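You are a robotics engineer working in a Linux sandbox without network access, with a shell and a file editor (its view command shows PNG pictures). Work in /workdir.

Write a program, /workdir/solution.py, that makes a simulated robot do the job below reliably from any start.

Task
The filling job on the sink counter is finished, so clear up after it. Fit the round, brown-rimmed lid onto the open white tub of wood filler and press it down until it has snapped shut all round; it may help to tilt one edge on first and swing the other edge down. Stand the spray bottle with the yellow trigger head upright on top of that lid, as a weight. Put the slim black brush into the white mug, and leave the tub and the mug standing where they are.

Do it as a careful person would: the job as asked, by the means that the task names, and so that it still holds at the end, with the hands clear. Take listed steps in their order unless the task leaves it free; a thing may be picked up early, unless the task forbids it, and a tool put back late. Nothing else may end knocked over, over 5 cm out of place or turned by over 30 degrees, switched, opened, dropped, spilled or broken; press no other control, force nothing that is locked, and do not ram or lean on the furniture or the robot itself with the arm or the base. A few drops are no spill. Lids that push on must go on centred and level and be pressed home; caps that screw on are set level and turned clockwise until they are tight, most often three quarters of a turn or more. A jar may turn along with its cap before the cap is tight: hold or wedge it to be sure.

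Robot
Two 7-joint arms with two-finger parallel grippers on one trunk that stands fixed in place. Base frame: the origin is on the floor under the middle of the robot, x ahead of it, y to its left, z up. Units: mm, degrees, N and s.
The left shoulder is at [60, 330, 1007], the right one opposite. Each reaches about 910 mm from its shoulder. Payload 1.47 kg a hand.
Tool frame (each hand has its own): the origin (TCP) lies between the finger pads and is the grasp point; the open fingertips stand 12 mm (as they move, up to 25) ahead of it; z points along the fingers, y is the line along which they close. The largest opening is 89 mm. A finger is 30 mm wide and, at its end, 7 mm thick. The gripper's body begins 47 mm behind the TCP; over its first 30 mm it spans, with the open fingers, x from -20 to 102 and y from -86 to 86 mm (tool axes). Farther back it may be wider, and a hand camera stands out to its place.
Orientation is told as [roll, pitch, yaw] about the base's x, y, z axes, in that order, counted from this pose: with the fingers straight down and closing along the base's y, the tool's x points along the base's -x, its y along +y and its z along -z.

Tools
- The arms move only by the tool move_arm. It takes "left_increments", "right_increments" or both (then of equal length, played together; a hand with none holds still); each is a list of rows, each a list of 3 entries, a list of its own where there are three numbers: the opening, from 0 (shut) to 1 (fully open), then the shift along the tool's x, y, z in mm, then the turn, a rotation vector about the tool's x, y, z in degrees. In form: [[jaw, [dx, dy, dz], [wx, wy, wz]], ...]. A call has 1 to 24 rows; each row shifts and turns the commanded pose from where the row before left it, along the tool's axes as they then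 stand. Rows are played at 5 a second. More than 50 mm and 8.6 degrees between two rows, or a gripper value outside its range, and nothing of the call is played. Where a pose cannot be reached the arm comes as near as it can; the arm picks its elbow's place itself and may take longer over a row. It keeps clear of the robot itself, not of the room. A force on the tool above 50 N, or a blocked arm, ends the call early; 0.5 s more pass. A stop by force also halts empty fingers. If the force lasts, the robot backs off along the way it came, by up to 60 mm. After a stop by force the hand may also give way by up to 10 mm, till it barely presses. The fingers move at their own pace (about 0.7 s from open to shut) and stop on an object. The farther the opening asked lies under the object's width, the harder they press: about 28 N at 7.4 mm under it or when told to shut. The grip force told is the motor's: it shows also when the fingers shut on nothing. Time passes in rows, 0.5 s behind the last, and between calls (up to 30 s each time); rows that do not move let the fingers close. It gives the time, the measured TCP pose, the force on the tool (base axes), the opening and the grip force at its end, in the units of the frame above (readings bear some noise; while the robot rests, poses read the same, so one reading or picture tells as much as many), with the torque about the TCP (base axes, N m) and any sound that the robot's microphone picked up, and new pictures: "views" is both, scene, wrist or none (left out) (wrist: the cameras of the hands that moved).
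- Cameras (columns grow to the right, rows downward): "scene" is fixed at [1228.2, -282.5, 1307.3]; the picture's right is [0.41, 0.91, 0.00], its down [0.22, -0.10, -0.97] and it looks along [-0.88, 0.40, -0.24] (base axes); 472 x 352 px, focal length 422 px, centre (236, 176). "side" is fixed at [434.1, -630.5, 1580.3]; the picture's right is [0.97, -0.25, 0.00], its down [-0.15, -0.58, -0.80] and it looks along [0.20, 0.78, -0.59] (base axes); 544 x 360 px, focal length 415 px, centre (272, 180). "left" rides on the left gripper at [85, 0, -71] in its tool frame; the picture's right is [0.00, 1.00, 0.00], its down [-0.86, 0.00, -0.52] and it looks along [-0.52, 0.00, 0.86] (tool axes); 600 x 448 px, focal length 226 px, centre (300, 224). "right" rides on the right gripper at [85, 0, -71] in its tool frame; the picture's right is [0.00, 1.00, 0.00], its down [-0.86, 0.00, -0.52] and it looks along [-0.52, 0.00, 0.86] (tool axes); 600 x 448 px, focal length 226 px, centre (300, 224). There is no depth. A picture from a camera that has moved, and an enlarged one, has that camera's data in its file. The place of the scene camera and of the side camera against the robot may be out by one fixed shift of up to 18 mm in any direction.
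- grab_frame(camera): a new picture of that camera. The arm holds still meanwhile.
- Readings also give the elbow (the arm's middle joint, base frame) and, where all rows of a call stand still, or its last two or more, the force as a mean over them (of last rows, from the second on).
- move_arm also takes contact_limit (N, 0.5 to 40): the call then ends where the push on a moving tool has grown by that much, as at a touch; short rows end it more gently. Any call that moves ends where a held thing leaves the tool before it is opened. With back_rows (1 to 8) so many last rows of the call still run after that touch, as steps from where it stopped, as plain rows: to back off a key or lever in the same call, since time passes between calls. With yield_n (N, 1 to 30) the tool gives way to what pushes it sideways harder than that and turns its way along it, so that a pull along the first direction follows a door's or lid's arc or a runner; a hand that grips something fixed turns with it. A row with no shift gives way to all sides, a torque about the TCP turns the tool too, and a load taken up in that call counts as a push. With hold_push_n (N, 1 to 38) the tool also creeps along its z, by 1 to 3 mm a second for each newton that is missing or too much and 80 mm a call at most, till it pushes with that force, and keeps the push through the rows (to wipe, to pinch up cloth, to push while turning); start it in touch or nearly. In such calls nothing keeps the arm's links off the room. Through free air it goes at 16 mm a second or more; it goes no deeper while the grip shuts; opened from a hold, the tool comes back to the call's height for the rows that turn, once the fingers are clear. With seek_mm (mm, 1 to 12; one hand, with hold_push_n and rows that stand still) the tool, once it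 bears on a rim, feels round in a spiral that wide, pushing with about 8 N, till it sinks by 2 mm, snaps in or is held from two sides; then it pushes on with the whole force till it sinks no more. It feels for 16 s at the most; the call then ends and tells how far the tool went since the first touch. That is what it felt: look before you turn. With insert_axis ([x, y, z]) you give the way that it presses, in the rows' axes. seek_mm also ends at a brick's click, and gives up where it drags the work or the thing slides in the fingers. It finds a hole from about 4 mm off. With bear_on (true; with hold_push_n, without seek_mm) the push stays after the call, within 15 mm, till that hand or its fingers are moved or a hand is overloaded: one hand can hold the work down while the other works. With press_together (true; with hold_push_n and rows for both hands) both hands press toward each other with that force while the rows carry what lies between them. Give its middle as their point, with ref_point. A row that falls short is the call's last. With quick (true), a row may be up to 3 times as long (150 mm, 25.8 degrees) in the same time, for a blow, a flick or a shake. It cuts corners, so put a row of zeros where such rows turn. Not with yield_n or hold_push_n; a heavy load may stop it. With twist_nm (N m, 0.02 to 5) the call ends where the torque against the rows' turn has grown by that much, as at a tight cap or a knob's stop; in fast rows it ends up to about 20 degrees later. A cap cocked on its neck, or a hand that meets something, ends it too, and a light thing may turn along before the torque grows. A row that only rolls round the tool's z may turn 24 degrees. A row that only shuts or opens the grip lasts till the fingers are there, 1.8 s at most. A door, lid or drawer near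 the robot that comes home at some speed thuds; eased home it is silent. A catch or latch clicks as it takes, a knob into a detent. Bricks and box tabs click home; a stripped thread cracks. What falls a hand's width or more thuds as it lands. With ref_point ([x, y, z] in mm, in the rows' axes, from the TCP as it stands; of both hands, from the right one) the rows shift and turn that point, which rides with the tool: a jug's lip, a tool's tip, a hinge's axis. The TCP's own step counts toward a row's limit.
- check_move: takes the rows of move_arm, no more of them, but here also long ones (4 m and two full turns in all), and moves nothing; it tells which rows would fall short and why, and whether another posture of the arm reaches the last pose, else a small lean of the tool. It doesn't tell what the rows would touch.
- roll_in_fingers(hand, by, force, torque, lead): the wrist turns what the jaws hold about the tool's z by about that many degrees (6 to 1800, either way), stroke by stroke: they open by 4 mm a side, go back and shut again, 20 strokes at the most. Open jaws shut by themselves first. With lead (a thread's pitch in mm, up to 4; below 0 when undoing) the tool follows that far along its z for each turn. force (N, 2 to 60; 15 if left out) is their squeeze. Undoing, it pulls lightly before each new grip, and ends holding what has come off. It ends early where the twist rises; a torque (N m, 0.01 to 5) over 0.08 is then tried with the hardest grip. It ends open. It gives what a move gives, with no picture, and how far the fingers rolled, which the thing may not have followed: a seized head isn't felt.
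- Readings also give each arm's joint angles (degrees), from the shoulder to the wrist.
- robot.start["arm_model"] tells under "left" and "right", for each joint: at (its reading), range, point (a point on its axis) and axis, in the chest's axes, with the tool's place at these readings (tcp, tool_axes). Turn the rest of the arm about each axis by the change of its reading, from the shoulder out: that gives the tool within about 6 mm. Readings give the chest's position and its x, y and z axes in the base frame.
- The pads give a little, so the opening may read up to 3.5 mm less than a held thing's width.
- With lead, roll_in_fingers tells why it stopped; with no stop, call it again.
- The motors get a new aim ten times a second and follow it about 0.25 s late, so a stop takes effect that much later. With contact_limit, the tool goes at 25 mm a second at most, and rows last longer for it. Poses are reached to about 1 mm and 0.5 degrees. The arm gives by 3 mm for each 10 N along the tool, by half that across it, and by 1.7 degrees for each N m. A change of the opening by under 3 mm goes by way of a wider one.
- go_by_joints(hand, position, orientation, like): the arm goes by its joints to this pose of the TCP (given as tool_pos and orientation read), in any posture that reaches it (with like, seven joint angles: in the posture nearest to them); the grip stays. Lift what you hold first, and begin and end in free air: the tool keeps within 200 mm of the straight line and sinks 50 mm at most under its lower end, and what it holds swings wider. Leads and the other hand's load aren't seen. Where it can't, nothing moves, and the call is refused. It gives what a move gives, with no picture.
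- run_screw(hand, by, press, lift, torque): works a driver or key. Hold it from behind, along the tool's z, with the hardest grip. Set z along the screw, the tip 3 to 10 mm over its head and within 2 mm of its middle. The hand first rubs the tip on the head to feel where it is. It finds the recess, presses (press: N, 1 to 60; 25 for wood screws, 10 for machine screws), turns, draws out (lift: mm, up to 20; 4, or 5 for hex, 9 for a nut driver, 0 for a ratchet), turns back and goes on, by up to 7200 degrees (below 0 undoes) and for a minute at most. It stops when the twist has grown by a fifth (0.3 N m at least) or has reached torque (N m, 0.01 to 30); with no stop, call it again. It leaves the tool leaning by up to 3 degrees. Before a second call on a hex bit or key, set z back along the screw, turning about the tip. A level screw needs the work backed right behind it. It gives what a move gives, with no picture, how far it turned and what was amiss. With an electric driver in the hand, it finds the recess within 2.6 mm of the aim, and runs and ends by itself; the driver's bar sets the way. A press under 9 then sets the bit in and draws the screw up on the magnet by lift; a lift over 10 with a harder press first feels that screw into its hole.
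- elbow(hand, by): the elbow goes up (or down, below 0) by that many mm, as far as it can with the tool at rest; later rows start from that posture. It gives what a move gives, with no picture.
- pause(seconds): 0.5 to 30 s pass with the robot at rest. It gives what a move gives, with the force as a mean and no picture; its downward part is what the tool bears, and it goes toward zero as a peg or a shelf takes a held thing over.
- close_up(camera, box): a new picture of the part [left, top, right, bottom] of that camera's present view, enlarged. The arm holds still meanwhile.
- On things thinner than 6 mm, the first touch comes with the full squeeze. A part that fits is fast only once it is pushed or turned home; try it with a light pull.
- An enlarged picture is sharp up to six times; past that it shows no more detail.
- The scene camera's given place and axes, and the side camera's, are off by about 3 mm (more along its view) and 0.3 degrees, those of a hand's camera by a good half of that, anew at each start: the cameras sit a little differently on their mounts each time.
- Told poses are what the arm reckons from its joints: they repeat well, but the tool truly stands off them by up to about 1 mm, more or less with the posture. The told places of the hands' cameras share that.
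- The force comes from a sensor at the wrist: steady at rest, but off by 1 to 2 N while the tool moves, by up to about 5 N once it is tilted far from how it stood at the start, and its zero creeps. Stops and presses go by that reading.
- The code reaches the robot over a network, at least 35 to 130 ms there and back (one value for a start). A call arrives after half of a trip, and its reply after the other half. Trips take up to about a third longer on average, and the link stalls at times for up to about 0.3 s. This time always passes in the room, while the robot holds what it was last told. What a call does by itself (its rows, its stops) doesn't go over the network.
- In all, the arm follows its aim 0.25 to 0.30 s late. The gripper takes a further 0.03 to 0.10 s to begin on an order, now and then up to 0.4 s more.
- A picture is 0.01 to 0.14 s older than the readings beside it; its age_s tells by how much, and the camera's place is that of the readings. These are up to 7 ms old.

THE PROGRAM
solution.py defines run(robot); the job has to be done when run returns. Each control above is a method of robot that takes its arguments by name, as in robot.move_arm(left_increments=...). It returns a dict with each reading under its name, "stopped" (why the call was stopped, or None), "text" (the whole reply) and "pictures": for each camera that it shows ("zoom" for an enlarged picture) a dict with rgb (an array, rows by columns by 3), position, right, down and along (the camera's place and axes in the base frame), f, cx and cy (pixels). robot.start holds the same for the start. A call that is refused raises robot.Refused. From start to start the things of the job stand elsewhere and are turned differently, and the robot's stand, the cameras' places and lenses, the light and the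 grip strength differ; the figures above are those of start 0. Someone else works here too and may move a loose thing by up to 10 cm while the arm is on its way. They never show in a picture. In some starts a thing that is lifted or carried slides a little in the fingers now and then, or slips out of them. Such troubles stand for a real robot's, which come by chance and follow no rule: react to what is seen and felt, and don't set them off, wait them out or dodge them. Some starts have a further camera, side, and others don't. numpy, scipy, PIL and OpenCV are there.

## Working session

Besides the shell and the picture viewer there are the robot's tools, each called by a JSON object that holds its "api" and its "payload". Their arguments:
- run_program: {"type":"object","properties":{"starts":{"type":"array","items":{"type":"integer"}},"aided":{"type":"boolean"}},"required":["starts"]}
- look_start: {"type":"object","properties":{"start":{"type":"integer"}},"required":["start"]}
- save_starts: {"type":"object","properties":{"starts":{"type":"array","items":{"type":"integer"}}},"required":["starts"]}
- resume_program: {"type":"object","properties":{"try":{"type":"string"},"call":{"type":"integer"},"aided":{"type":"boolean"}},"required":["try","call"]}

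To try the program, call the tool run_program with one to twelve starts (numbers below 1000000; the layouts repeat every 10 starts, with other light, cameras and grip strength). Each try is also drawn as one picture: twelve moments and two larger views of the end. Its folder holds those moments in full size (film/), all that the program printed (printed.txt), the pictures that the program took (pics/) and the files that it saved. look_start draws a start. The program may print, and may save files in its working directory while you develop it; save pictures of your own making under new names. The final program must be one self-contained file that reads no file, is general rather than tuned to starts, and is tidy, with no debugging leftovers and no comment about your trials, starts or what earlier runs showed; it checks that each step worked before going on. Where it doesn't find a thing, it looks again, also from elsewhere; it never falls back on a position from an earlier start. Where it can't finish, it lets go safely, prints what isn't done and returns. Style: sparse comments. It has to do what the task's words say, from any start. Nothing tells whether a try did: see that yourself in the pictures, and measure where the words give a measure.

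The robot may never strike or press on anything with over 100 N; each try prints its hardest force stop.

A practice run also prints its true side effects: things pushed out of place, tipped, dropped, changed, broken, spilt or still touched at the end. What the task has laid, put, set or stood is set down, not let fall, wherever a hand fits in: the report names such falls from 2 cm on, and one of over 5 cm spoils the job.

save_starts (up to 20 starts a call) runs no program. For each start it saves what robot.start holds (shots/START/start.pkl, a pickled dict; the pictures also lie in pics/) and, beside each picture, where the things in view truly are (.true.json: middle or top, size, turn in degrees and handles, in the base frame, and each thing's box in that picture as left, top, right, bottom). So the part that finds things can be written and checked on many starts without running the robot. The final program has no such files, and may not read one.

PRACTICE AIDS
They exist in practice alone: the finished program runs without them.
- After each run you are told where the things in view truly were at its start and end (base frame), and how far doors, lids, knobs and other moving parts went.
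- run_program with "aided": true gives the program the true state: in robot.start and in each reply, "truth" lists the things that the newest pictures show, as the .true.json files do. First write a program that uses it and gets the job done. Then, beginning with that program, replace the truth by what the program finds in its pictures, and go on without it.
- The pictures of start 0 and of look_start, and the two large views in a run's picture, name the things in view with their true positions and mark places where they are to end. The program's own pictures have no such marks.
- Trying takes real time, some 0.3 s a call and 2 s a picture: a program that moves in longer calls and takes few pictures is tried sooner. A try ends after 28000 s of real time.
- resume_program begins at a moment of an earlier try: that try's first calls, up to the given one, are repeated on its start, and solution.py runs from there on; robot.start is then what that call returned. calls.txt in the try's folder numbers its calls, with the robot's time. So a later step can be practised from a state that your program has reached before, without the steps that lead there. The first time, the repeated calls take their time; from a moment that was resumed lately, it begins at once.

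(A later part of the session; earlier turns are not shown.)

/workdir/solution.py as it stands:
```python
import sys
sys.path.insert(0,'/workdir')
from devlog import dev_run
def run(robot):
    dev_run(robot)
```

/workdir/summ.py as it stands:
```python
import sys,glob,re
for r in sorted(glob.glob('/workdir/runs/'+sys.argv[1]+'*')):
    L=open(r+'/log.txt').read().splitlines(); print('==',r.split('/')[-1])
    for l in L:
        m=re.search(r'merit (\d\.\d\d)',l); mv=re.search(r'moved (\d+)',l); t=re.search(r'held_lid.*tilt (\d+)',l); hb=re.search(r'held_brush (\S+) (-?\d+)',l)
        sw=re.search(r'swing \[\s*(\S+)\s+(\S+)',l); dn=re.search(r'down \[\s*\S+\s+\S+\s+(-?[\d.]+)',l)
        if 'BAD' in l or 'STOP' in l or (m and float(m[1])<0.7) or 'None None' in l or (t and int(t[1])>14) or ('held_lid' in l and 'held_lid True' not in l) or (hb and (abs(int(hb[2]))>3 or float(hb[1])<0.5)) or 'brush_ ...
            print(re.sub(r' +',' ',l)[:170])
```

```bash
cd /workdir; python summ.py 045
```

```text
== 045_start101
 274s #233 L26 lid 16 [ 681.1 -172.8 1027.4] moved 1 merit 0.59 sc47/74 ri0/6 le65/100 err [-3.9 1.2 -0.9] 0.1s
 287s #247 L28 bottle 16 None None 0.0s
 287s #255 L30 bottle 16 [ 690.4 -167.6 1036.9] moved 6 merit 0.79 sc38/100 ri61/100 le0/0 si69/100 err [ 5.4 4.4 -1.1] BAD 0.2s
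 301s #270 L33 brush 16 None None 0.4s
>> 301s #278 the brush was moved
 310s #299 L40 bottle 16 [ 679.7 -176.1 1036.9] moved 7 merit 0.56 sc38/100 ri16/18 le0/0 si67/100 err [-5.3 -4.1 -1.1] 0.3s
 STOP 328 stopped in row 21 (right hand): the held thing left the tool; the commanded pose is now the measured one
>> 345s #329 the brush slipped out of the fingers
 351s #343 L48 bottle 16 None None 0.0s
 351s #351 L50 bottle 16 None None 0.1s
 351s #366 L54 bottle 16 None None 0.0s
 351s #374 L56 bottle 16 None None 0.1s
 351s #377 L57 bottle 16 None None 0.0s
 351s #385 L59 bottle 16 None None 0.1s
 373s #390 L60 bottle 16 None None 0.1s
 373s #394 L61 bottle 380 [ 683.2 -164.8 1036.9] moved 150 merit 0.86 sc73/100 ri0/0 le0/0 si72/100 err [-1.8 7.2 -1.1] BAD 6.2s
 373s #397 L62 bottle 16 None None 0.0s
 384s #403 L63 bottle 16 None None 0.0s
 384s #411 L65 bottle 16 None None 0.0s
== 045_start105
>> 247s #232 swing [9.1 5.5 0. ] True 49.3
>> 255s #238 swing [9.1 3.4 0. ] True 49.3
 STOP 302 stopped in row 8 (left hand): the held thing left the tool; the commanded pose is now the measured one
>> 314s #303 the brush slipped out of the fingers
== 045_start56
 146s #132 L19 lid 16 [ 658.7 -143.2 1027.3] moved 5 merit 0.25 sc26/74 ri42/92 le30/100 si26/71 err [ 3.7 -4.2 -5. ] tilt 4 0.1s
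 146s #136 L20 lid 130 [ 656.3 -140.1 1027.3] moved 1 merit 0.67 sc57/100 ri46/92 le40/100 si34/81 err [ 1.3 -1.1 -5. ] tilt 4 0.6s
 146s #140 L21 lid 16 [ 658.7 -143.2 1027.3] moved 4 merit 0.28 sc28/74 ri42/92 le30/100 si28/72 err [ 3.7 -4.2 -5. ] tilt 4 0.1s
 158s #150 L22 lid 16 [ 659.4 -140.5 1027.3] moved 3 merit 0.12 sc31/74 ri28/100 le29/100 si31/89 err [ 4.4 -1.5 -5. ] tilt 4 0.1s
 158s #158 L24 lid 16 [ 657.7 -140.9 1027.3] moved 1 merit 0.42 sc32/74 ri53/100 le32/100 si31/90 err [ 2.7 -1.9 -5. ] tilt 4 0.2s
 194s #178 L25 lid 16 [ 653.7 -137.5 1027.3] moved 5 merit 0.59 sc40/74 le57/100 si37/81 err [ 0.7 1.5 -5. ] tilt 4 0.1s
>> 305s #290 swing [15.5 7.2 0. ] True 48.4
>> 308s #292 swing [8.1 5.7 0. ] True 48.4
>> 312s #294 swing [15.8 4.9 0. ] True 48.4
>> 314s #296 swing [18.7 2.8 0. ] True 48.4
 323s #306 L38 lid 16 [ 654.2 -139.3 1027.3] moved 2 merit 0.57 sc49/74 ri45/96 le0/20 si39/79 err [ 4.2 -2.3 -1. ] 0.2s
>> 334s #328 the bottle does not stand on the middle of the lid
>> 376s #390 down [ 0. -0.4 48.7]
 heard 399 thud, thud, thud, thud
 394s #409 L56 bottle 16 None None 0.1s
 394s #417 L58 bottle 16 None None 0.1s
 407s #427 L60 bottle 16 None None 0.1s
 407s #431 L61 bottle 380 [ 466.7 -131.4 1036.8] moved 91 merit 0.20 sc20/52 ri8/19 le29/57 si0/0 err [ 72.7 -21.4 1048.8] tilt 90 7.8s
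 421s #442 L63 bottle 16 None None 0.1s
 421s #446 L64 bottle 380 [ 453.3 -233.4 944.8] moved 186 merit 0.06 sc45/100 ri34/100 le0/0 si2/100 err [ 59.3 -123.4 956.8] tilt 90 5.8s
 431s #452 L65 bottle 16 None None 0.1s
 431s #456 L66 bottle 380 [ 462.1 -258.8 944.8] moved 207 merit 0.01 sc50/100 ri0/0 le15/100 si5/100 err [ 68.1 -148.8 956.8] tilt 90 6.3s
 443s #462 L67 bottle 16 None None 0.1s
 443s #466 L68 bottle 380 [ 450.3 -235. 944.8] moved 189 merit 0.11 sc49/100 ri35/100 le12/44 si2/100 err [ 56.3 -125. 956.8] tilt 90 7.1s
 454s #471 L69 bottle 16 None None 0.1s
 454s #475 L70 bottle 380 [ 507.8 -358.8 944.8] moved 298 merit 0.02 sc32/67 ri4/46 le0/0 si18/100 err [ 113.8 -248.8 956.8] tilt 90 6.9s
 465s #481 L71 bottle 16 None None 0.0s
 465s #485 L72 bottle 380 [ 572.7 257.2 1036.8] moved 322 merit 0.02 sc43/100 ri1/41 le0/0 si8/73 err [ 178.7 367.2 1048.8] tilt 90 7.7s
>> 475s #486 the bottle is nowhere to be seen
 475s #498 L75 bottle 16 None None 0.1s
 475s #510 L78 bottle 16 None None 0.1s
 475s #518 L80 bottle 16 None None 0.1s
 492s #528 L82 bottle 16 None None 0.1s
 492s #532 L83 bottle 380 [ 466.4 -131. 1036.8] moved 91 merit 0.20 sc21/52 ri6/17 le28/53 si0/0 err [ 72.4 -21. 1048.8] tilt 90 7.5s
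 506s #543 L85 bottle 16 None None 0.1s
 506s #547 L86 bottle 380 [ 453. -231.3 944.8] moved 185 merit 0.02 sc48/100 ri22/100 le0/0 si4/100 err [ 59. -121.3 956.8] tilt 90 7.4s
 519s #553 L87 bottle 16 None None 0.1s
 530s #562 L89 bottle 16 None None 0.1s
 544s #572 L91 bottle 16 None None 0.1s
 544s #576 L92 bottle 380 [ 442.4 -237.8 1036.8] moved 195 merit 0.03 sc0/0 ri20/60 le0/0 si0/0 err [ 48.4 -127.8 1048.8] tilt 90 5.3s
 554s #583 L93 bottle 16 None None 0.1s
>> 563s #588 the bottle is nowhere to be seen
 563s #600 L97 bottle 16 None None 0.1s
 612s #649 L106 mug 16 [775.3 -47.2 944.8] moved 3 merit 0.42 sc34/44 le22/80 si31/34 err [ 1.7 -0.4 -0.2] 0.1s
 612s #653 L107 mug 130 [776.4 -48.5 944.8] moved 2 merit 0.43 sc35/49 ri5/8 le21/80 si30/34 err [ 2.8 -1.8 -0.2] 0.2s
 612s #656 L108 mug 16 [775.1 -47.2 944.8] moved 2 merit 0.37 sc31/44 le16/80 si32/34 err [ 1.5 -0.4 -0.2] 0.1s
>> 623s #670 Not done: standing the bottle on the lid.
== 045_start57
 47s #45 L7 brush 380 [657.3 -58.8 947.9] moved 66 merit 2.48 sc70/70 ri100/100 le96/100 si87/87 err [ 6.8 -0.3 -2.1] BAD yaw 1 11.0s
 47s #49 L8 brush 16 [657.2 -59.2 947.9] moved 0 merit 2.19 sc67/70 ri95/100 le82/100 si80/87 err [ 6.6 -0.7 -2.1] BAD yaw 1 0.3s
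== 045_start58
>> 288s #287 the brush did not come between the fingers
 296s #296 L39 tub 16 [ 625.6 -176.5 945.4] moved 1 merit 0.66 sc34/44 ri29/41 le44/48 si9/46 err [-2.4 -1.5 0.4] 0.2s
== 045_start59
>> 97s #81 the left hand did not get there (out of reach)
 161s #152 L24 lid 16 [ 613.1 -140.9 1027.4] moved 11 merit 0.10 sc26/76 ri38/100 le27/87 si21/88 err [ 1.1 -0.9 -4.9] tilt 6 0.1s
 161s #156 L25 lid 130 [ 611.2 -140.2 1027.4] moved 13 merit 0.34 sc30/100 ri38/100 le41/87 si37/92 err [-0.8 -0.2 -4.9] tilt 6 0.5s
 170s #167 L27 lid 16 [ 617.5 -140.5 1027.4] moved 7 merit 0.11 sc23/76 ri37/100 le34/100 si25/96 err [ 5.5 -0.5 -4.9] tilt 6 0.2s
 170s #171 L28 lid 380 [ 612.9 -139.5 1027.4] moved 127 merit 0.48 sc34/100 ri38/100 le41/100 si53/100 err [ 0.9 0.5 -4.9] tilt 6 1.3s
 170s #175 L29 lid 16 [ 612.4 -139. 1027.4] moved 1 merit 0.10 sc22/76 ri40/100 le28/100 si26/89 err [ 0.4 1. -4.9] tilt 6 0.1s
 186s #186 L30 lid 16 [ 611.4 -139.5 1027.4] moved 13 merit 0.06 sc24/76 ri32/89 le31/100 si26/96 err [-0.6 0.5 -4.9] tilt 6 0.1s
 186s #190 L31 lid 380 [ 613.1 -139.8 1027.4] moved 128 merit 0.54 sc36/100 ri44/100 le41/100 si52/100 err [ 1.1 0.2 -4.9] tilt 6 1.5s
 186s #194 L32 lid 16 [ 611.3 -139.4 1027.4] moved 2 merit 0.16 sc25/76 ri41/98 le26/100 si30/88 err [-0.7 0.6 -4.9] tilt 6 0.1s
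 194s #201 L33 lid 16 [ 612.4 -139.4 1027.4] moved 12 merit 0.03 sc25/76 ri32/100 le24/84 si26/96 err [ 0.4 0.6 -4.9] tilt 6 0.1s
 194s #205 L34 lid 380 [ 612.6 -139.8 1027.4] moved 127 merit 0.46 sc34/100 ri37/100 le35/83 si53/100 err [ 0.6 0.2 -4.9] tilt 6 1.3s
 194s #209 L35 lid 16 [ 612.2 -139.5 1027.4] moved 1 merit 0.01 sc21/76 ri33/100 le24/84 si24/89 err [ 0.2 0.5 -4.9] tilt 6 0.1s
 202s #215 L36 lid 16 [ 612. -139.5 1027.4] moved 13 merit 0.10 sc25/76 ri36/89 le27/100 si26/96 err [ 0. 0.5 -4.9] tilt 6 0.2s
 202s #219 L37 lid 380 [ 613.4 -139.8 1027.4] moved 128 merit 0.61 sc35/100 ri46/100 le46/100 si52/100 err [ 1.4 0.2 -4.9] tilt 6 1.2s
 202s #223 L38 lid 16 [ 612.8 -139.4 1027.4] moved 1 merit 0.01 sc21/76 ri33/100 le26/100 si26/89 err [ 0.8 0.6 -4.9] tilt 6 0.1s
 209s #229 L39 lid 16 [ 613.1 -140.4 1027.4] moved 11 merit 0.04 sc24/76 ri35/100 le27/100 si27/96 err [ 1.1 -0.4 -4.9] tilt 6 0.1s
 209s #233 L40 lid 380 [ 613.2 -139.5 1027.4] moved 128 merit 0.55 sc36/100 ri43/100 le44/100 si50/100 err [ 1.2 0.5 -4.9] tilt 6 1.3s
 209s #237 L41 lid 16 [ 612.2 -139.7 1027.4] moved 1 merit 0.00 sc20/76 ri34/100 le25/100 si25/88 err [ 0.2 0.3 -4.9] tilt 6 0.1s
 216s #243 L42 lid 16 [ 612.4 -139.6 1027.4] moved 12 merit 0.04 sc25/76 ri35/100 le25/100 si26/96 err [ 0.4 0.4 -4.9] tilt 6 0.1s
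 216s #247 L43 lid 380 [ 613.9 -139.9 1027.4] moved 128 merit 0.63 sc36/100 ri51/100 le43/100 si52/100 err [ 1.9 0.1 -4.9] tilt 6 1.4s
 216s #251 L44 lid 16 [ 612.4 -139.6 1027.4] moved 2 merit 0.08 sc21/75 ri38/100 le27/100 si28/89 err [ 0.4 0.4 -4.9] tilt 6 0.1s
 223s #257 L45 lid 16 [ 612.3 -139.3 1027.4] moved 13 merit 0.14 sc25/76 ri39/100 le30/90 si26/96 err [ 0.3 0.7 -4.9] tilt 6 0.2s
 223s #261 L46 lid 380 [ 614. -140.3 1027.4] moved 129 merit 0.43 sc34/100 ri40/100 le35/100 si53/100 err [ 2. -0.3 -4.9] tilt 6 1.4s
 223s #265 L47 lid 16 [ 612.1 -139.3 1027.4] moved 2 merit 0.01 sc21/76 ri32/100 le29/100 si27/90 err [ 0.1 0.7 -4.9] tilt 6 0.2s
>> 229s #266 the lid is nowhere to be seen
 229s #282 L51 lid 16 [ 614.5 -139.8 1027.4] moved 10 merit 0.11 sc21/76 ri36/100 le35/100 si27/93 err [ 2.5 0.2 -4.9] tilt 6 0.1s
 229s #286 L52 lid 130 [ 614.6 -139.9 1027.4] moved 10 merit 0.19 sc28/100 ri34/100 le30/100 si45/100 err [ 2.6 0.1 -4.9] tilt 6 0.6s
 229s #290 L53 lid 16 [ 613.4 -139.3 1027.4] moved 1 merit 0.01 sc20/74 ri35/100 le28/100 si22/89 err [ 1.4 0.7 -4.9] tilt 6 0.1s
 229s #294 L54 lid 16 [ 614.6 -139.9 1027.4] moved 10 merit 0.13 sc23/76 ri35/100 le37/100 si27/93 err [ 2.6 0.1 -4.9] tilt 6 0.2s
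 229s #298 L55 lid 380 [ 614.2 -140. 1027.4] moved 129 merit 0.52 sc34/100 ri40/100 le46/100 si50/100 err [ 2.2 0. -4.9] tilt 6 1.3s
 229s #302 L56 lid 16 [ 613.5 -139.5 1027.4] moved 1 merit 0.03 sc20/74 ri36/100 le27/100 si22/89 err [ 1.5 0.5 -4.9] tilt 6 0.2s
 241s #308 L57 lid 16 [ 613.6 -140.4 1027.4] moved 11 merit 0.14 sc22/76 ri31/88 le37/100 si27/92 err [ 1.6 -0.4 -4.9] tilt 6 0.1s
 241s #312 L58 lid 380 [ 614.4 -140.1 1027.4] moved 129 merit 0.59 sc33/100 ri47/100 le44/100 si53/100 err [ 2.4 -0.1 -4.9] tilt 6 1.4s
 241s #316 L59 lid 16 [ 612.9 -140.2 1027.4] moved 1 merit 0.03 sc20/74 ri34/96 le29/100 si23/89 err [ 0.9 -0.2 -4.9] tilt 6 0.2s
 249s #323 L60 lid 16 [ 612.9 -139.5 1027.4] moved 12 merit 0.04 sc22/76 ri34/100 le25/84 si26/93 err [ 0.9 0.5 -4.9] tilt 6 0.2s
 249s #327 L61 lid 380 [ 613.5 -139.8 1027.4] moved 128 merit 0.49 sc35/100 ri43/100 le34/83 si50/100 err [ 1.5 0.2 -4.9] tilt 6 1.3s
 249s #331 L62 lid 16 [ 612.3 -139.6 1027.4] moved 1 merit 0.19 sc21/74 ri39/100 le31/84 si30/88 err [ 0.3 0.4 -4.9] tilt 6 0.2s
 257s #337 L63 lid 16 [ 613.9 -140.1 1027.4] moved 11 merit 0.15 sc23/76 ri33/90 le38/100 si28/92 err [ 1.9 -0.1 -4.9] tilt 6 0.2s
 257s #341 L64 lid 380 [ 614.3 -140. 1027.4] moved 129 merit 0.63 sc37/100 ri45/100 le47/100 si53/100 err [ 2.3 0. -4.9] tilt 6 1.4s
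 257s #345 L65 lid 16 [ 612.7 -139.9 1027.4] moved 2 merit 0.01 sc20/74 ri34/100 le29/100 si21/89 err [ 0.7 0.1 -4.9] tilt 6 0.1s
 264s #351 L66 lid 16 [ 613.7 -140.1 1027.4] moved 11 merit 0.00 sc22/76 ri30/100 le28/100 si29/92 err [ 1.7 -0.1 -4.9] tilt 6 0.2s
 264s #355 L67 lid 380 [ 614.4 -140. 1027.4] moved 129 merit 0.52 sc35/100 ri40/100 le44/100 si51/100 err [ 2.4 0. -4.9] tilt 6 1.4s
 264s #359 L68 lid 16 [ 613.3 -139.7 1027.4] moved 1 merit 0.01 sc20/74 ri36/100 le25/100 si22/89 err [ 1.3 0.3 -4.9] tilt 6 0.1s
 271s #365 L69 lid 16 [ 613.2 -139.7 1027.4] moved 12 merit 0.02 sc26/76 ri29/100 le27/100 si28/93 err [ 1.2 0.3 -4.9] tilt 6 0.1s
 271s #369 L70 lid 380 [ 614.7 -139.9 1027.4] moved 129 merit 0.64 sc34/100 ri47/100 le50/100 si52/100 err [ 2.7 0.1 -4.9] tilt 6 1.1s
 271s #373 L71 lid 16 [ 613.7 -139.4 1027.4] moved 1 merit 0.04 sc21/74 ri34/100 le32/100 si21/89 err [ 1.7 0.6 -4.9] tilt 6 0.1s
 278s #379 L72 lid 16 [ 614.2 -139.4 1027.4] moved 11 merit 0.08 sc23/76 ri35/100 le31/96 si28/93 err [ 2.2 0.6 -4.9] tilt 6 0.1s
 278s #383 L73 lid 380 [ 614.5 -139.8 1027.4] moved 129 merit 0.43 sc34/100 ri45/100 le32/100 si50/100 err [ 2.5 0.2 -4.9] tilt 6 1.5s
 278s #387 L74 lid 16 [ 612.6 -139.3 1027.4] moved 2 merit 0.05 sc20/74 ri37/100 le28/100 si24/89 err [ 0.6 0.7 -4.9] tilt 6 0.1s
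>> 284s #388 the lid is nowhere to be seen
 303s #422 L81 brush 16 [565. 33.3 949.6] moved 13 merit 0.02 sc14/31 ri4/26 le13/100 si12/19 err [ -1.4 100.6 -0.4] yaw -109 0.5s
>> 311s #431 the brush did not come between the fingers
>> 377s #509 Not done: shutting the tub.
>> 377s #509 Not done: standing the bottle on the lid.
```

```bash
cd /workdir && grep -h brush_in_mug runs/0[34]*/log.txt | awk '{print $(NF-1),$NF}' | tr '\n' ';'; echo; grep brush_in_mug runs/045_start10*/log.txt; grep -A12 "slipped" runs/045_start105/log.txt | cut -c1-160
```

```text
True 1.50;False 0.57;True 2.26;True 1.58;True 2.27;True 1.08;False 0.66;True 2.23;True 1.77;True 2.44;True 1.65;True 1.70;True 1.67;True 1.01;True 0.95;True 1.52;True 1.68;True 1.78;True 1.59;
runs/045_start101/log.txt:  351s #359 L52 brush_in_mug True 1.01
runs/045_start105/log.txt:  320s #327 L42 brush_in_mug True 0.95
>> 314s #303 the brush slipped out of the fingers
  320s #311 L38 tub 16 [ 661.4 -137.3  944.6] moved 1 merit 0.94 sc41/44 ri31/43 le41/44 si32/43 err [ 0.4 -0.3 -0.4] 0.1s
  320s #315 L39 mug 16 [768.4 -38.  944.6] moved 0 merit 1.76 sc71/88 ri40/42 le88/100 si66/72 err [ 0.7  0.  -0.4] 0.1s
  320s #319 L40 bottle 16 [ 663.8 -137.6 1036.6] moved 2 merit 0.96 sc51/100 ri44/67 le0/0 si80/100 err [ 1.8  1.4 -1.4] 0.2s
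  320s #323 L41 mug 16 [768.6 -38.  944.6] moved 0 merit 1.79 sc71/88 ri40/42 le91/100 si66/72 err [ 0.8  0.  -0.4] 0.1s
  320s #327 L42 brush_in_mug True 0.95
  320s #331 L43 lid 16 [ 661.1 -137.5 1027.1] moved 0 merit 1.32 sc33/36 ri55/72 le68/74 si44/51 err [ 0.1 -0.5 -1.2] 0.1s
  320s #335 L44 bottle 16 [ 661.9 -138.3 1036.6] moved 2 merit 1.12 sc65/100 ri44/67 le0/0 si82/100 err [-0.1  0.7 -1.4] 0.2s
>> 320s #335 Done: shutting the tub.
>> 320s #335 Done: standing the bottle on the lid.
>> 320s #335 Done: putting the brush into the mug.
```

```bash
cd /workdir && ls && wc -l src/*.py && cat build.sh final.sh && cat src/g_job.py
```

```text
__pycache__
arg.json
build.sh
calls.py
deveyes.py
devlib.py
devlog.py
devres.py
devres2.py
devworld.py
dset.py
ed.py
fallback_040.py
final.sh
lib.py
mont.py
pics
roommap.py
runs
shots
showlook.py
sl.py
sol_dev.py
solution.py
src
src_bak1
src_bak2
start0
summ.py
t_abs.py
t_cal.py
t_counter.py
t_dbg.py
t_det.py
t_glance.py
t_handle.py
t_held.py
t_held2.py
t_mem.py
t_mug.py
t_over.py
t_pick.py
t_pinch.py
t_plan.py
t_sum.py
t_surv.py
t_sweep.py
t_top.py
t_ways.py
t_x.py
tools_truth.py
vis.py
  196 src/a_geom.py
   91 src/b_room.py
  286 src/c_vision.py
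   82 src/c_zcounter.py
  291 src/d_motion.py
  208 src/e_ways.py
  242 src/f_eyes.py
  496 src/g_job.py
   17 src/h_run.py
 1909 total
#!/bin/bash
cd /workdir; cat src/[a-y]_*.py > lib.py
#!/bin/bash
cd /workdir; ./build.sh; grep -v '#dbg' lib.py > solution.py
python - <<'P'
import ast,re,collections
s=open('/workdir/solution.py').read(); t=ast.parse(s)
words=collections.Counter(re.findall(r'[A-Za-z_]\w*',s))
for n in ast.walk(t):
    if isinstance(n,(ast.FunctionDef,ast.ClassDef)) and words[n.name]<2 and n.name!='run': print('unused',n.name)
    if isinstance(n,ast.Name) and isinstance(n.ctx,ast.Store) and words[n.id]<2: print('unused',n.id)
    if isinstance(n,ast.Attribute) and isinstance(n.ctx,ast.Store) and words[n.attr]<2: print('unused attr',n.attr)
    if isinstance(n,ast.FunctionDef):
        st={m.id for m in ast.walk(n) if isinstance(m,ast.Name) and isinstance(m.ctx,ast.Store)}|{a.arg for a in n.args.args}
        ld={m.id for m in ast.walk(n) if isinstance(m,ast.Name) and isinstance(m.ctx,ast.Load)}
        for v in st-ld-{'_','self'}: print('unused local',n.name,v)
print(len(s.splitlines()),'lines; longest',max(map(len,s.splitlines())),'; >125:',sum(len(l)>125 for l in s.splitlines()))
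P


# ---------------------------------------------------------------- the job

class Job:
    def __init__(self, robot):
        self.room, self.mishaps = Room(), (Failed, robot.Refused)
        self.things = self.room.things
        self.arms = [Arm(robot, self.room, hand) for hand in HANDS]
        self.arms[0].other, self.arms[1].other = self.arms[::-1]
        self.eyes = Eyes(robot, self.room, self.arms)
        self.waiting = {}
        self.top_felt = False

    def busy(self, arms):
        return [arm for arm in arms if length(arm.pos - self.waiting.get(arm.hand, np.zeros(3))) > 5]

    def glance(self, arm, bearing):
        for way in best_ways(glance_ways(arm, bearing), 15, from_here=True)[:1]:
            arm.play([way.stops[1].pose], 30, 8)

    def survey(self):
        """Look about until the counter and the things on it are found."""
        for i, bearings in enumerate(((-55, 35), (10, -25), (-90, 70), (-25, 5))):
            for arm, bearing in zip(self.arms, bearings):
                self.glance(arm, bearing)
            self.eyes.gather(HANDS)
            if i > 0 and self.eyes.survey():
                break
        else:
            raise Failed("the lid, the tub, the mug and the bottle are not all to be seen")
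        self.withdraw()
        self.eyes.gather(HANDS)
        self.eyes.place_counter()
        self.eyes.look_over()
        self.eyes.find("brush")

    def withdraw(self):
        """Send the free arms to where they are out of the way and watch the counter."""
        middle = at(np.mean(list(self.things.values()), 0), self.room.counter.top + 40)
        for arm in self.busy(arm for arm in self.arms if not arm.load):
            begin(watch_ways(arm, middle), "a place to wait", 25)
            self.waiting[arm.hand] = arm.pos

    def start(self, ways, what, need=6.0):
        """Begin the best way; an arm that is at work goes on if it does nearly as well."""
        own = [way for way in ways if [way.arm] == self.busy(self.arms)]
        if own:
            try:
                return begin(own, what, need, least=45)
            except Failed:
                pass
        self.withdraw()
        return begin(ways, what, need)

    def locate(self, name):
        """Where the thing is now; looks from other places if it is not seen from here."""
        if not self.eyes.find(name):
            self.withdraw()
            if not self.eyes.find(name, everywhere=True) and not self.look_round(lambda: self.eyes.find(name, everywhere=True)):
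                raise Lost(f"the {name} is nowhere to be seen")
        return self.things[name]

    def look_round(self, found):
        """Look at the counter from further places until found() says so."""
        counter, seen = self.room.counter, False
        for v, arm in itertools.product((300, 480, 120), [arm for arm in self.arms if not arm.load]):
            try:
                begin(watch_ways(arm, counter.corner + counter.axes @ [-80, v, 0], (360, 440, 520)), "a place to look from", 25)
            except Failed:
                continue
            seen = found()
            self.withdraw()
            if seen:
                break
        return seen

    def drift(self, name):
        """How far the thing stands from where it was last seen."""
        before = self.things[name]
        return self.locate(name) - before

    def has_moved(self, name, tolerance=8.0):
        """Whether the thing is seen elsewhere; a hand that hides it does not count as that."""
        before = self.things[name]
        if self.eyes.find(name) and length((self.things[name] - before)[:2]) > tolerance:
            return True
        self.things[name] = before
        return False

    # The lid

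    def pinch_spot(self):
        """A place at the front edge that the lid can slide to and be pinched at."""
        counter, lid = self.room.counter, self.things["lid"]
        best = (-np.inf, None)
        for along in (0, 40, -40, 80, -80, 120, 160, -120, 200, 250):
            spot = lid + counter.edge * along + counter.inward * (LID_INSET - counter.inset(lid))
            path = np.linspace(lid, spot, 12) + UP * 5
            gaps = np.min([self.room.thing_distance(name, path) for name in self.things if name != "lid"]
                          + [counter.SINK_U - counter.local(path)[:, 0]], 0) - LID_R
            if not LID_R < (spot - counter.corner) @ counter.edge < counter.EDGE_LENGTH - LID_R:
                continue
            self.things["lid"] = spot
            ways = best_ways(lid_ways(self.arms, self.room, spot), 3)
            self.things["lid"] = lid
            if ways:
                worth = ways[0].worth - 0.05 * abs(along) + 2 * min(0, gaps.min() - min(gaps[0], 8))
                best = max(best, (worth, spot), key=lambda pair: pair[0])
            if best[0] > 45:
                break
        if best[1] is None:
            raise Failed("there is no place at the counter's edge where the lid can be pinched")
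        return best[1]

    def touch(self, way, spot, above=8.0, below=6.0):
        """Feel with the fingertips for the surface at the spot; gives its height."""
        arm = way.arm
        arm.move((spot + way.offset + UP * above, arm.aim[1]), step=15)
        if not arm.feel(-UP * (above + below)):
            arm.shift(UP * 45)
            raise Failed("the fingertips did not meet the lid")
        return arm.pos[2] - way.offset[2]

    def slide_lid(self):
        """Slide the lid until its rim overhangs the counter's edge."""
        counter = self.room.counter
        spot, way = self.pinch_spot(), None
        for _ in range(10):
            lid = self.things["lid"]
            if abs(counter.inset(lid) - LID_INSET) < 3 and abs((spot - lid) @ counter.edge) < 20:
                return
            finger = UP * (1.5 if self.room.upturned else LID_H) + counter.inward * 12
            if not way:
                way = self.start(fingertip_ways(self.arms, [lid + finger, spot + finger], ["lid", "counter"]), "the lid")
                if length(self.drift("lid")) > 15:
                    raise Failed("the lid was moved")
            height = self.touch(way, self.things["lid"] + finger, *(() if self.top_felt else (18, 14)))
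            if self.has_moved("lid"):
                way.arm.shift(UP * 50)
                raise Failed("the lid was moved")
            if not self.top_felt:
                self.room.set_top(height - finger[2] + 0.3)
                self.eyes.place_counter()
                self.top_felt, counter = True, self.room.counter
                spot = at(spot + counter.inward * (LID_INSET - counter.inset(spot)), counter.top)
            way.arm.shift(-UP * 5.5)
            way.arm.shift(at(spot - self.things["lid"], 0), step=6)
            way.arm.shift(UP * 50)
            self.things["lid"] = spot
            if length(self.drift("lid")) > 40:
                way = None
        raise Failed("the lid would not slide to the counter's edge")

    def lay_lid_back(self, arm, pos, rot):
        """Stand the held lid's far edge where it lay and let the near edge down on the lower finger."""
        lid, ahead, high = arm.load, rot[:, 2], self.room.counter.top + TUB_H + CARRY
        lean, arc = np.clip(lid.droop, 0, 68), []
        for share in np.linspace(1, 0, 7):
            rim = pos + rot @ PINCH + ahead * LID_R - turn(np.cross(UP, ahead), lean * share) @ ahead * 2 * LID_R
            tipped = turn(np.cross(UP, ahead), (lean - lid.droop) * share) @ rot
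            arc.append((rim - tipped @ (lid.middle * share + PINCH * (1 - share) - [0, 0, LID_R]), tipped))
        arm.move((at(arm.aim[0], high), arm.aim[1]), (at(arc[0][0], high), rot), (arc[0][0] + UP * 25, arc[0][1]), step=15, degrees=4)
        arm.feel(-UP * 32, 3.0, 3.0)
        arm.release(24)
        arm.move(*arc[1:], step=4)
        arm.shift(-ahead * 50, step=8)

    def take_lid(self):
        """Pinch the overhanging rim and bring the lid high over the tub."""
        way = self.start(lid_ways(self.arms, self.room, self.things["lid"]), "the lid's rim", 3)
        arm, (before, pinch, lift, *carry, _, _) = way.arm, way.stops
        if self.has_moved("lid", 6):
            raise Failed("the lid was moved")
        if not arm.play([pinch.pose], 6, 5, contact_limit=6) or self.has_moved("lid", 6):
            arm.move(before.pose, step=10)
            raise Failed("the lid did not come between the fingers")
        lift.load.middle, lift.load.droop = PINCH, 0.0
        arm.take(lift.load, 6, 13, lambda: self.lay_lid_back(arm, *way.back))
        arm.move(lift.pose, step=8)
        arm.move(*[stop.pose for stop in carry], step=20)
        return arm

    def hook_lid(self, arm):
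        """Hook the held lid's far edge on the tub, swing the near edge down and let go."""
        lid, (start, rot) = arm.load, arm.aim

        def hooked(tilt, over, high):
            return hooked_pose(self.things["tub"], rot, lid.middle, lid.droop, tilt, over, high)

        for _ in range(8):
            over_tub = self.eyes.held_lid(arm)
            if lid.droop > STEEPEST:
                raise Failed("the lid has swung down in the fingers")
            hover, tilt = hooked(0, 0, max(HOVER, 16 + 2 * LID_R * math.sin(math.radians(lid.droop)))), max(20, lid.droop)
            if over_tub and length(hover[0] - arm.aim[0]) > 8:
                arm.move(hover, step=15)
                continue
            if over_tub:
                arm.move(hooked(tilt, 12, 20), step=10, degrees=4)
                arm.move(hooked(tilt, 12, -3), hooked(20, 12, -3), hooked(20, 7, -1), step=3)
                arm.move(hooked(20, -2, 0.5), step=1.5)
                arm.move(hooked(HOOKED, -1, 0.5), step=2, degrees=1.5)
                if self.eyes.held_lid(arm) and length((hooked(HOOKED, -1, 0.5)[0] - arm.aim[0])[:2]) < 8:
                    break
                arm.shift(UP * 35, step=10)
            arm.move((at(arm.aim[0], start[2]), rot), step=15, degrees=5)
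            self.locate("tub")
            arm.move(hooked(0, 0, CARRY), step=20)
        else:
            raise Failed("the lid could not be lined up with the tub")
        arm.shift(UP * 2)
        arm.release(17)
        self.things["lid"] = self.things["tub"] + UP * (SEATED_H - LID_H)
        arm.shift(-arm.aim[1][:, 2] * 35, step=3)
        arm.shift(-rot[:, 2] * 25 + UP * 30)

    def nudge_lid(self, low):
        """Push in the side of the lid that hangs over the tub's rim."""
        way = self.start(nudge_ways(self.arms, self.things["lid"], low), "the lid's low side")
        if not self.has_moved("lid"):
            way.arm.move(way.stops[1].pose, step=10)
            way.arm.play([way.stops[2].pose], 2, 5, contact_limit=8)
            way.arm.move(way.stops[1].pose, way.stops[0].pose, step=10)

    def press(self, way, spot):
        """Press on the spot with about 27 N; gives its height under that force."""
        arm = way.arm
        arm.move((spot + way.offset + UP * 3, arm.aim[1]), step=15)
        rest = arm.force[2]
        for depth in (14, 6, 3, 3):
            if not arm.play([(arm.aim[0] - UP * depth, arm.aim[1])], 2.5, 5) or arm.force[2] - rest > 24:
                break
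        height = arm.pos[2] - way.offset[2]
        arm.move((spot + way.offset + UP * 8, arm.aim[1]), step=8)
        return height

    def press_lid(self):
        """Centre the lid on the tub and press it until it has snapped shut all round."""
        top = self.room.counter.top
        for attempt in range(6):
            middle = self.things["lid"] + UP * LID_H
            way = self.start(fingertip_ways(self.arms, [middle, *ring(middle, 44, 4)], ["lid", "tub"]), "the lid on the tub")
            arm, drift = way.arm, self.drift("lid")
            if self.things["lid"][2] < top + TUB_H / 2:
                raise Failed("the lid has come off the tub")
            if length(drift) > 15:
                continue
            middle = at(middle + drift, top + SEATED_H)
            heights = []
            for spot in ring(middle, 44, 4):
                heights.append(self.touch(way, spot, 16 if len(heights) < 2 else max(heights) + 4 - middle[2] + np.ptp(heights)))
                arm.shift(UP * 18)
            print("rim", np.array(heights) - top)  #dbg
            if np.ptp(heights) > 1.3 and attempt < 4:
                arm.shift(UP * 30)
                self.nudge_lid(unit(np.array([heights[2] - heights[0], heights[3] - heights[1], 1e-6])))
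                self.locate("lid")
                continue
            middle[2] = np.mean(heights)
            heights = [self.press(way, spot) - top for spot in (middle, *ring(middle, 44, 4))]
            arm.shift(UP * 35)
            print("pressed", np.array(heights), self.room.sound)  #dbg
            if self.room.sound != "pop" and max(heights) < SHUT_H + (3.0 if self.room.sound else -1.5):
                self.things["lid"] = at(self.things["lid"], top + SHUT_H - LID_H)
                self.things["tub"] = at(self.things["lid"], top)
                return
        raise Failed("the lid has not snapped shut")

    def close_tub(self):
        if self.locate("lid")[2] < self.room.counter.top + TUB_H / 2:
            self.locate("tub")
            self.slide_lid()
            self.hook_lid(self.take_lid())
        self.press_lid()

    # The bottle

    def swing(self, arm):
        """How far to the side the held bottle's weight hangs from where it should, and whether the hand bears it."""
        force, moment = (arm.weigh() - arm.load.tare) @ arm.rot.T
        if force[2] > -3:
            return np.zeros(3), False
        return at(np.cross(force, moment) / (force @ force) - arm.rot[:, 2] * NECK_AHEAD, 0), True

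    def bear(self, arm, pose):
        """Carry the bottle to the pose, and feel on the way whether it still hangs as it was taken."""
        for part in between(arm.aim, pose, 80, 40):
            arm.move(part, step=20, degrees=4)
            swing, borne = self.swing(arm)
            print("swing", swing, borne, arm.opening)  #dbg
            if not borne or length(swing) > 20 or arm.opening < arm.held_width - 5:
                raise Failed("the bottle has slid in the fingers")
        return swing

    def leave_bottle(self, arm, level):
        """Let go of the bottle that stands at this level; the fingers first sink from under its head if it has slid."""
        tare, slid = arm.load.tare, arm.pos[2] - level - NECK_H
        arm.load = None
        for opening in np.linspace(arm.opening, 76, max(1, round(slid / 9)) + 1)[1:]:
            arm.asked = opening
            arm.shift(-UP * (slid / round(slid / 9) if slid > 9 else 0), step=3)
        for _ in range(3):
            if ((arm.weigh() - tare) @ arm.rot.T)[0, 2] > -2:
                break
            arm.shift(-UP * 6, step=3)
        arm.shift(-unit(at(arm.aim[1][:, 2], 0)) * 85, step=10)

    def stand_bottle_back(self, arm, foot, grasp, above):
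        """Stand the held bottle plumb near where it was taken."""
        pos, rot = above.pose
        swing = rot @ arm.rot.T @ self.swing(arm)[0]
        if length(swing) > 28:
            rot = turn(np.cross(UP, swing), min(25, math.degrees(length(swing) / 170))) @ rot
        arm.move((at(pos, arm.aim[0][2]), rot), step=20, degrees=4)
        arm.feel(UP * (grasp.pose[0][2] - 6 - arm.aim[0][2]), 4.0, 3.0)
        self.things["bottle"] = foot + at(pos - grasp.pose[0], 0)
        self.leave_bottle(arm, foot[2])

    def take_bottle(self, goal):
        way = self.start(bottle_ways(self.arms, self.room, goal), "the bottle", 4)
        arm, (before, grasp, lift, rise, *_) = way.arm, way.stops
        drift, foot = self.drift("bottle"), self.things["bottle"]
        if length(drift) > 10:
            raise Failed("the bottle was moved")
        for stop in (before, grasp, lift, rise):
            stop.pose = (stop.pose[0] + drift, stop.pose[1])
        arm.move(before.pose)
        for pose in between(before.pose, grasp.pose, 30, 5):
            if not arm.play([pose], 10, 5, contact_limit=4) or self.has_moved("bottle"):
                arm.move(before.pose, step=10)
                raise Failed("the bottle did not come between the fingers")
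        arm.take(lift.load, NECK_WIDTH - 8, NECK_WIDTH + 6, lambda: self.stand_bottle_back(arm, foot, grasp, lift))
        arm.move(lift.pose, step=5)
        self.bear(arm, rise.pose)
        return way

    def stand_bottle(self):
        self.withdraw()
        goal = self.locate("lid") + UP * LID_H
        if length(self.locate("bottle") - goal) < CENTRED:
            return
        if self.room.sound == "pop" and self.things["bottle"][2] < goal[2] - 20:
            self.close_tub()
            return self.stand_bottle()
        self.eyes.find("mug")
        way = self.take_bottle(goal)
        arm, above = way.arm, way.stops[-3]
        for _ in range(3):
            drift = at(self.things["lid"] - goal, 0)
            swing = self.bear(arm, (above.pose[0] + drift, above.pose[1]))
            if self.has_moved("lid"):
                continue
            if length(swing) > 11:
                arm.shift(-swing, step=10)
            met = arm.feel(-UP * (BOTTLE_GAP + 8), 4.0, 3.0)
            if met and not self.has_moved("lid", 12):
                break
            arm.move((above.pose[0] + drift, above.pose[1]), step=10)
        else:
            raise Failed("the bottle did not come to stand on the lid")
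        print("down", arm.pos - way.stops[-2].pose[0])  #dbg
        self.things["bottle"] = goal + drift
        self.leave_bottle(arm, goal[2])
        self.withdraw()
        if length(self.locate("lid") + UP * LID_H - self.locate("bottle")) > CENTRED:
            raise Failed("the bottle does not stand on the middle of the lid")

    # The brush

    def brush_way(self, straight=True):
        """The best way to pinch the brush among those that let it go into the mug, or None."""
        mug, best, worth = self.things["mug"], None, -np.inf
        for pick in best_ways(brush_pick_ways(self.arms, self.room, END_GRIPS), 5, enough=30)[:40]:
            if worth > pick.worth - 20:
                break
            ways = brush_carry_ways(pick.arm, mug, pick.load, pick.stops) if straight else brush_drop_ways(pick.arm, mug, pick.load)
            for way in best_ways(ways, 5, enough=1)[:1]:
                if way.worth - pick.cost > worth:
                    best, worth = Way(pick.arm, way.stops if straight else pick.stops, grip=pick.grip), way.worth - pick.cost
        return best

    def lay_brush(self, arm, above, down):
        """Lay the held brush on the counter, with the hand going from the stop above to the place down."""
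        if length(arm.aim[0] - above.pose[0]) > 1:
            begin([Way(arm, [above])], "a place for the brush", 0)
        arm.feel(down - above.pose[0] - UP * 4, 3.0, 3.0)
        arm.release(BRUSH_GAP)
        arm.shift((above.pose[0] - down) * 2.5, step=10)

    def take_brush(self, way):
        way = begin([way], "the brush", 5)
        arm, axis = way.arm, self.room.brush_axis
        if length(self.drift("brush")) > 10 or axis @ self.room.brush_axis < 0.98:
            raise Failed("the brush was moved")
        pos, rot = brush_grip(self.room, *way.grip)
        back = way.stops[0].pose[0] - way.stops[1].pose[0]
        load = brush_load(self.room, way.grip[0], (pos, rot))
        above = Stop(pos + back * 0.45, rot, 10, ["counter"], load)
        if arm.play([above.pose], 6, 5, contact_limit=5) and not self.has_moved("brush"):
            if arm.play([(pos + UP * 5, rot)], 5, 5, contact_limit=5) and arm.feel(-UP * 8):
                arm.shift(UP * 1.0)
            if arm.pos[2] < pos[2] + 4 and not self.has_moved("brush"):
                print("brush", way.grip, arm.hand, arm.pos - pos)  #dbg
                arm.take(load, 4, 13, lambda: self.lay_brush(arm, above, pos))
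                del self.things["brush"]
                arm.move(above.pose, step=10)
                return arm
        arm.move((pos + back, rot), step=12)
        raise Failed("the brush did not come between the fingers")

    def shift_brush(self):
        """Take a brush that lies awkwardly out into the open."""
        for pick in best_ways(brush_pick_ways(self.arms, self.room, ANY_GRIPS), 5)[:10]:
            for way in best_ways(brush_shift_ways(self.room, pick), 5, enough=1)[:1]:
                arm = self.take_brush(way)
                arm.shift(way.by, step=12)
                self.lay_brush(arm, Stop(*arm.aim, 10), arm.aim[0] + way.stops[1].pose[0] - way.stops[2].pose[0])
                return self.withdraw()
        raise Failed("there is no way to take the brush")

    def carry_brush(self, arm):
        """Bring the held brush over the mug; gives the stops over it, in it and away from it."""
        mug, here = self.things["mug"], Stop(*arm.aim, 10, ["counter", "mug", "tub", "wall"], arm.load)
        for way in best_ways(brush_carry_ways(arm, mug, arm.load, [here]), 3, from_here=True)[:1]:
            arm.move(*[stop.pose for stop in way.stops[1:4]], step=20, degrees=6)
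            return way.stops[3:]
        arm.shift(UP * 30)
        return begin(brush_drop_ways(arm, mug, arm.load), "the mug").stops

    def stow_brush(self):
        self.withdraw()
        self.locate("mug")
        if "brush" not in self.things and self.eyes.brush_in_mug():
            return
        if self.room.handle is None:
            self.eyes.find_handle()
        for straight in (True, True, False):
            self.locate("brush")
            way = self.brush_way(straight)
            if way:
                break
            self.shift_brush()
        else:
            raise Failed("there is no way to bring the brush into the mug")
        arm = self.take_brush(way)
        for _ in range(5):
            above, (pos, rot), (away, _) = (stop.pose for stop in self.carry_brush(arm))
            swing, drift = self.eyes.held_brush(arm), self.drift("mug")
            if swing > 4 or length(drift) > 12:
                continue
            arm.move((above[0] + drift, rot))
            met = arm.feel(pos + drift - UP * 8 - arm.aim[0], 2.0, 4)
            print("in mug", met, arm.pos - pos - drift, arm.opening)  #dbg
            if not self.has_moved("mug", 15) and met and arm.pos[2] < pos[2] + 25:
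                break
            arm.move((above[0] + drift, rot), step=10)
        else:
            raise Failed("the brush did not go into the mug")
        arm.shift(UP * 2)
        arm.release(22)
        arm.shift(away - pos, step=8)
        self.withdraw()
        self.locate("mug")
        if not self.eyes.brush_in_mug() and not self.look_round(self.eyes.brush_in_mug):
            raise Failed("the brush is not seen in the mug")

    # Mishaps

    def recover(self):
        """Set down what is held, where it was taken or else where it is, bring the arms back and look about."""
        for attempt in range(4):
            try:
                for arm in self.arms:
                    if arm.load and attempt < 2:
                        arm.load.put_back()
                    elif arm.load:
                        arm.feel(-UP * 300, 4.0, 4.0)
                        arm.release(arm.opening + 25)
                        arm.shift(-arm.aim[1][:, 2] * 60)
                self.withdraw()
                return self.eyes.look_over()
            except self.mishaps as trouble:
                print(trouble)

    def persist(self, step, patience=8):
        """Do the step, beginning anew after each mishap; tells whether it got done."""
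        while patience > 0:
            try:
                step()
                return True
            except self.mishaps as trouble:
                print(trouble)
                patience -= 4 if isinstance(trouble, Lost) else 1
                self.recover()
        return False
```

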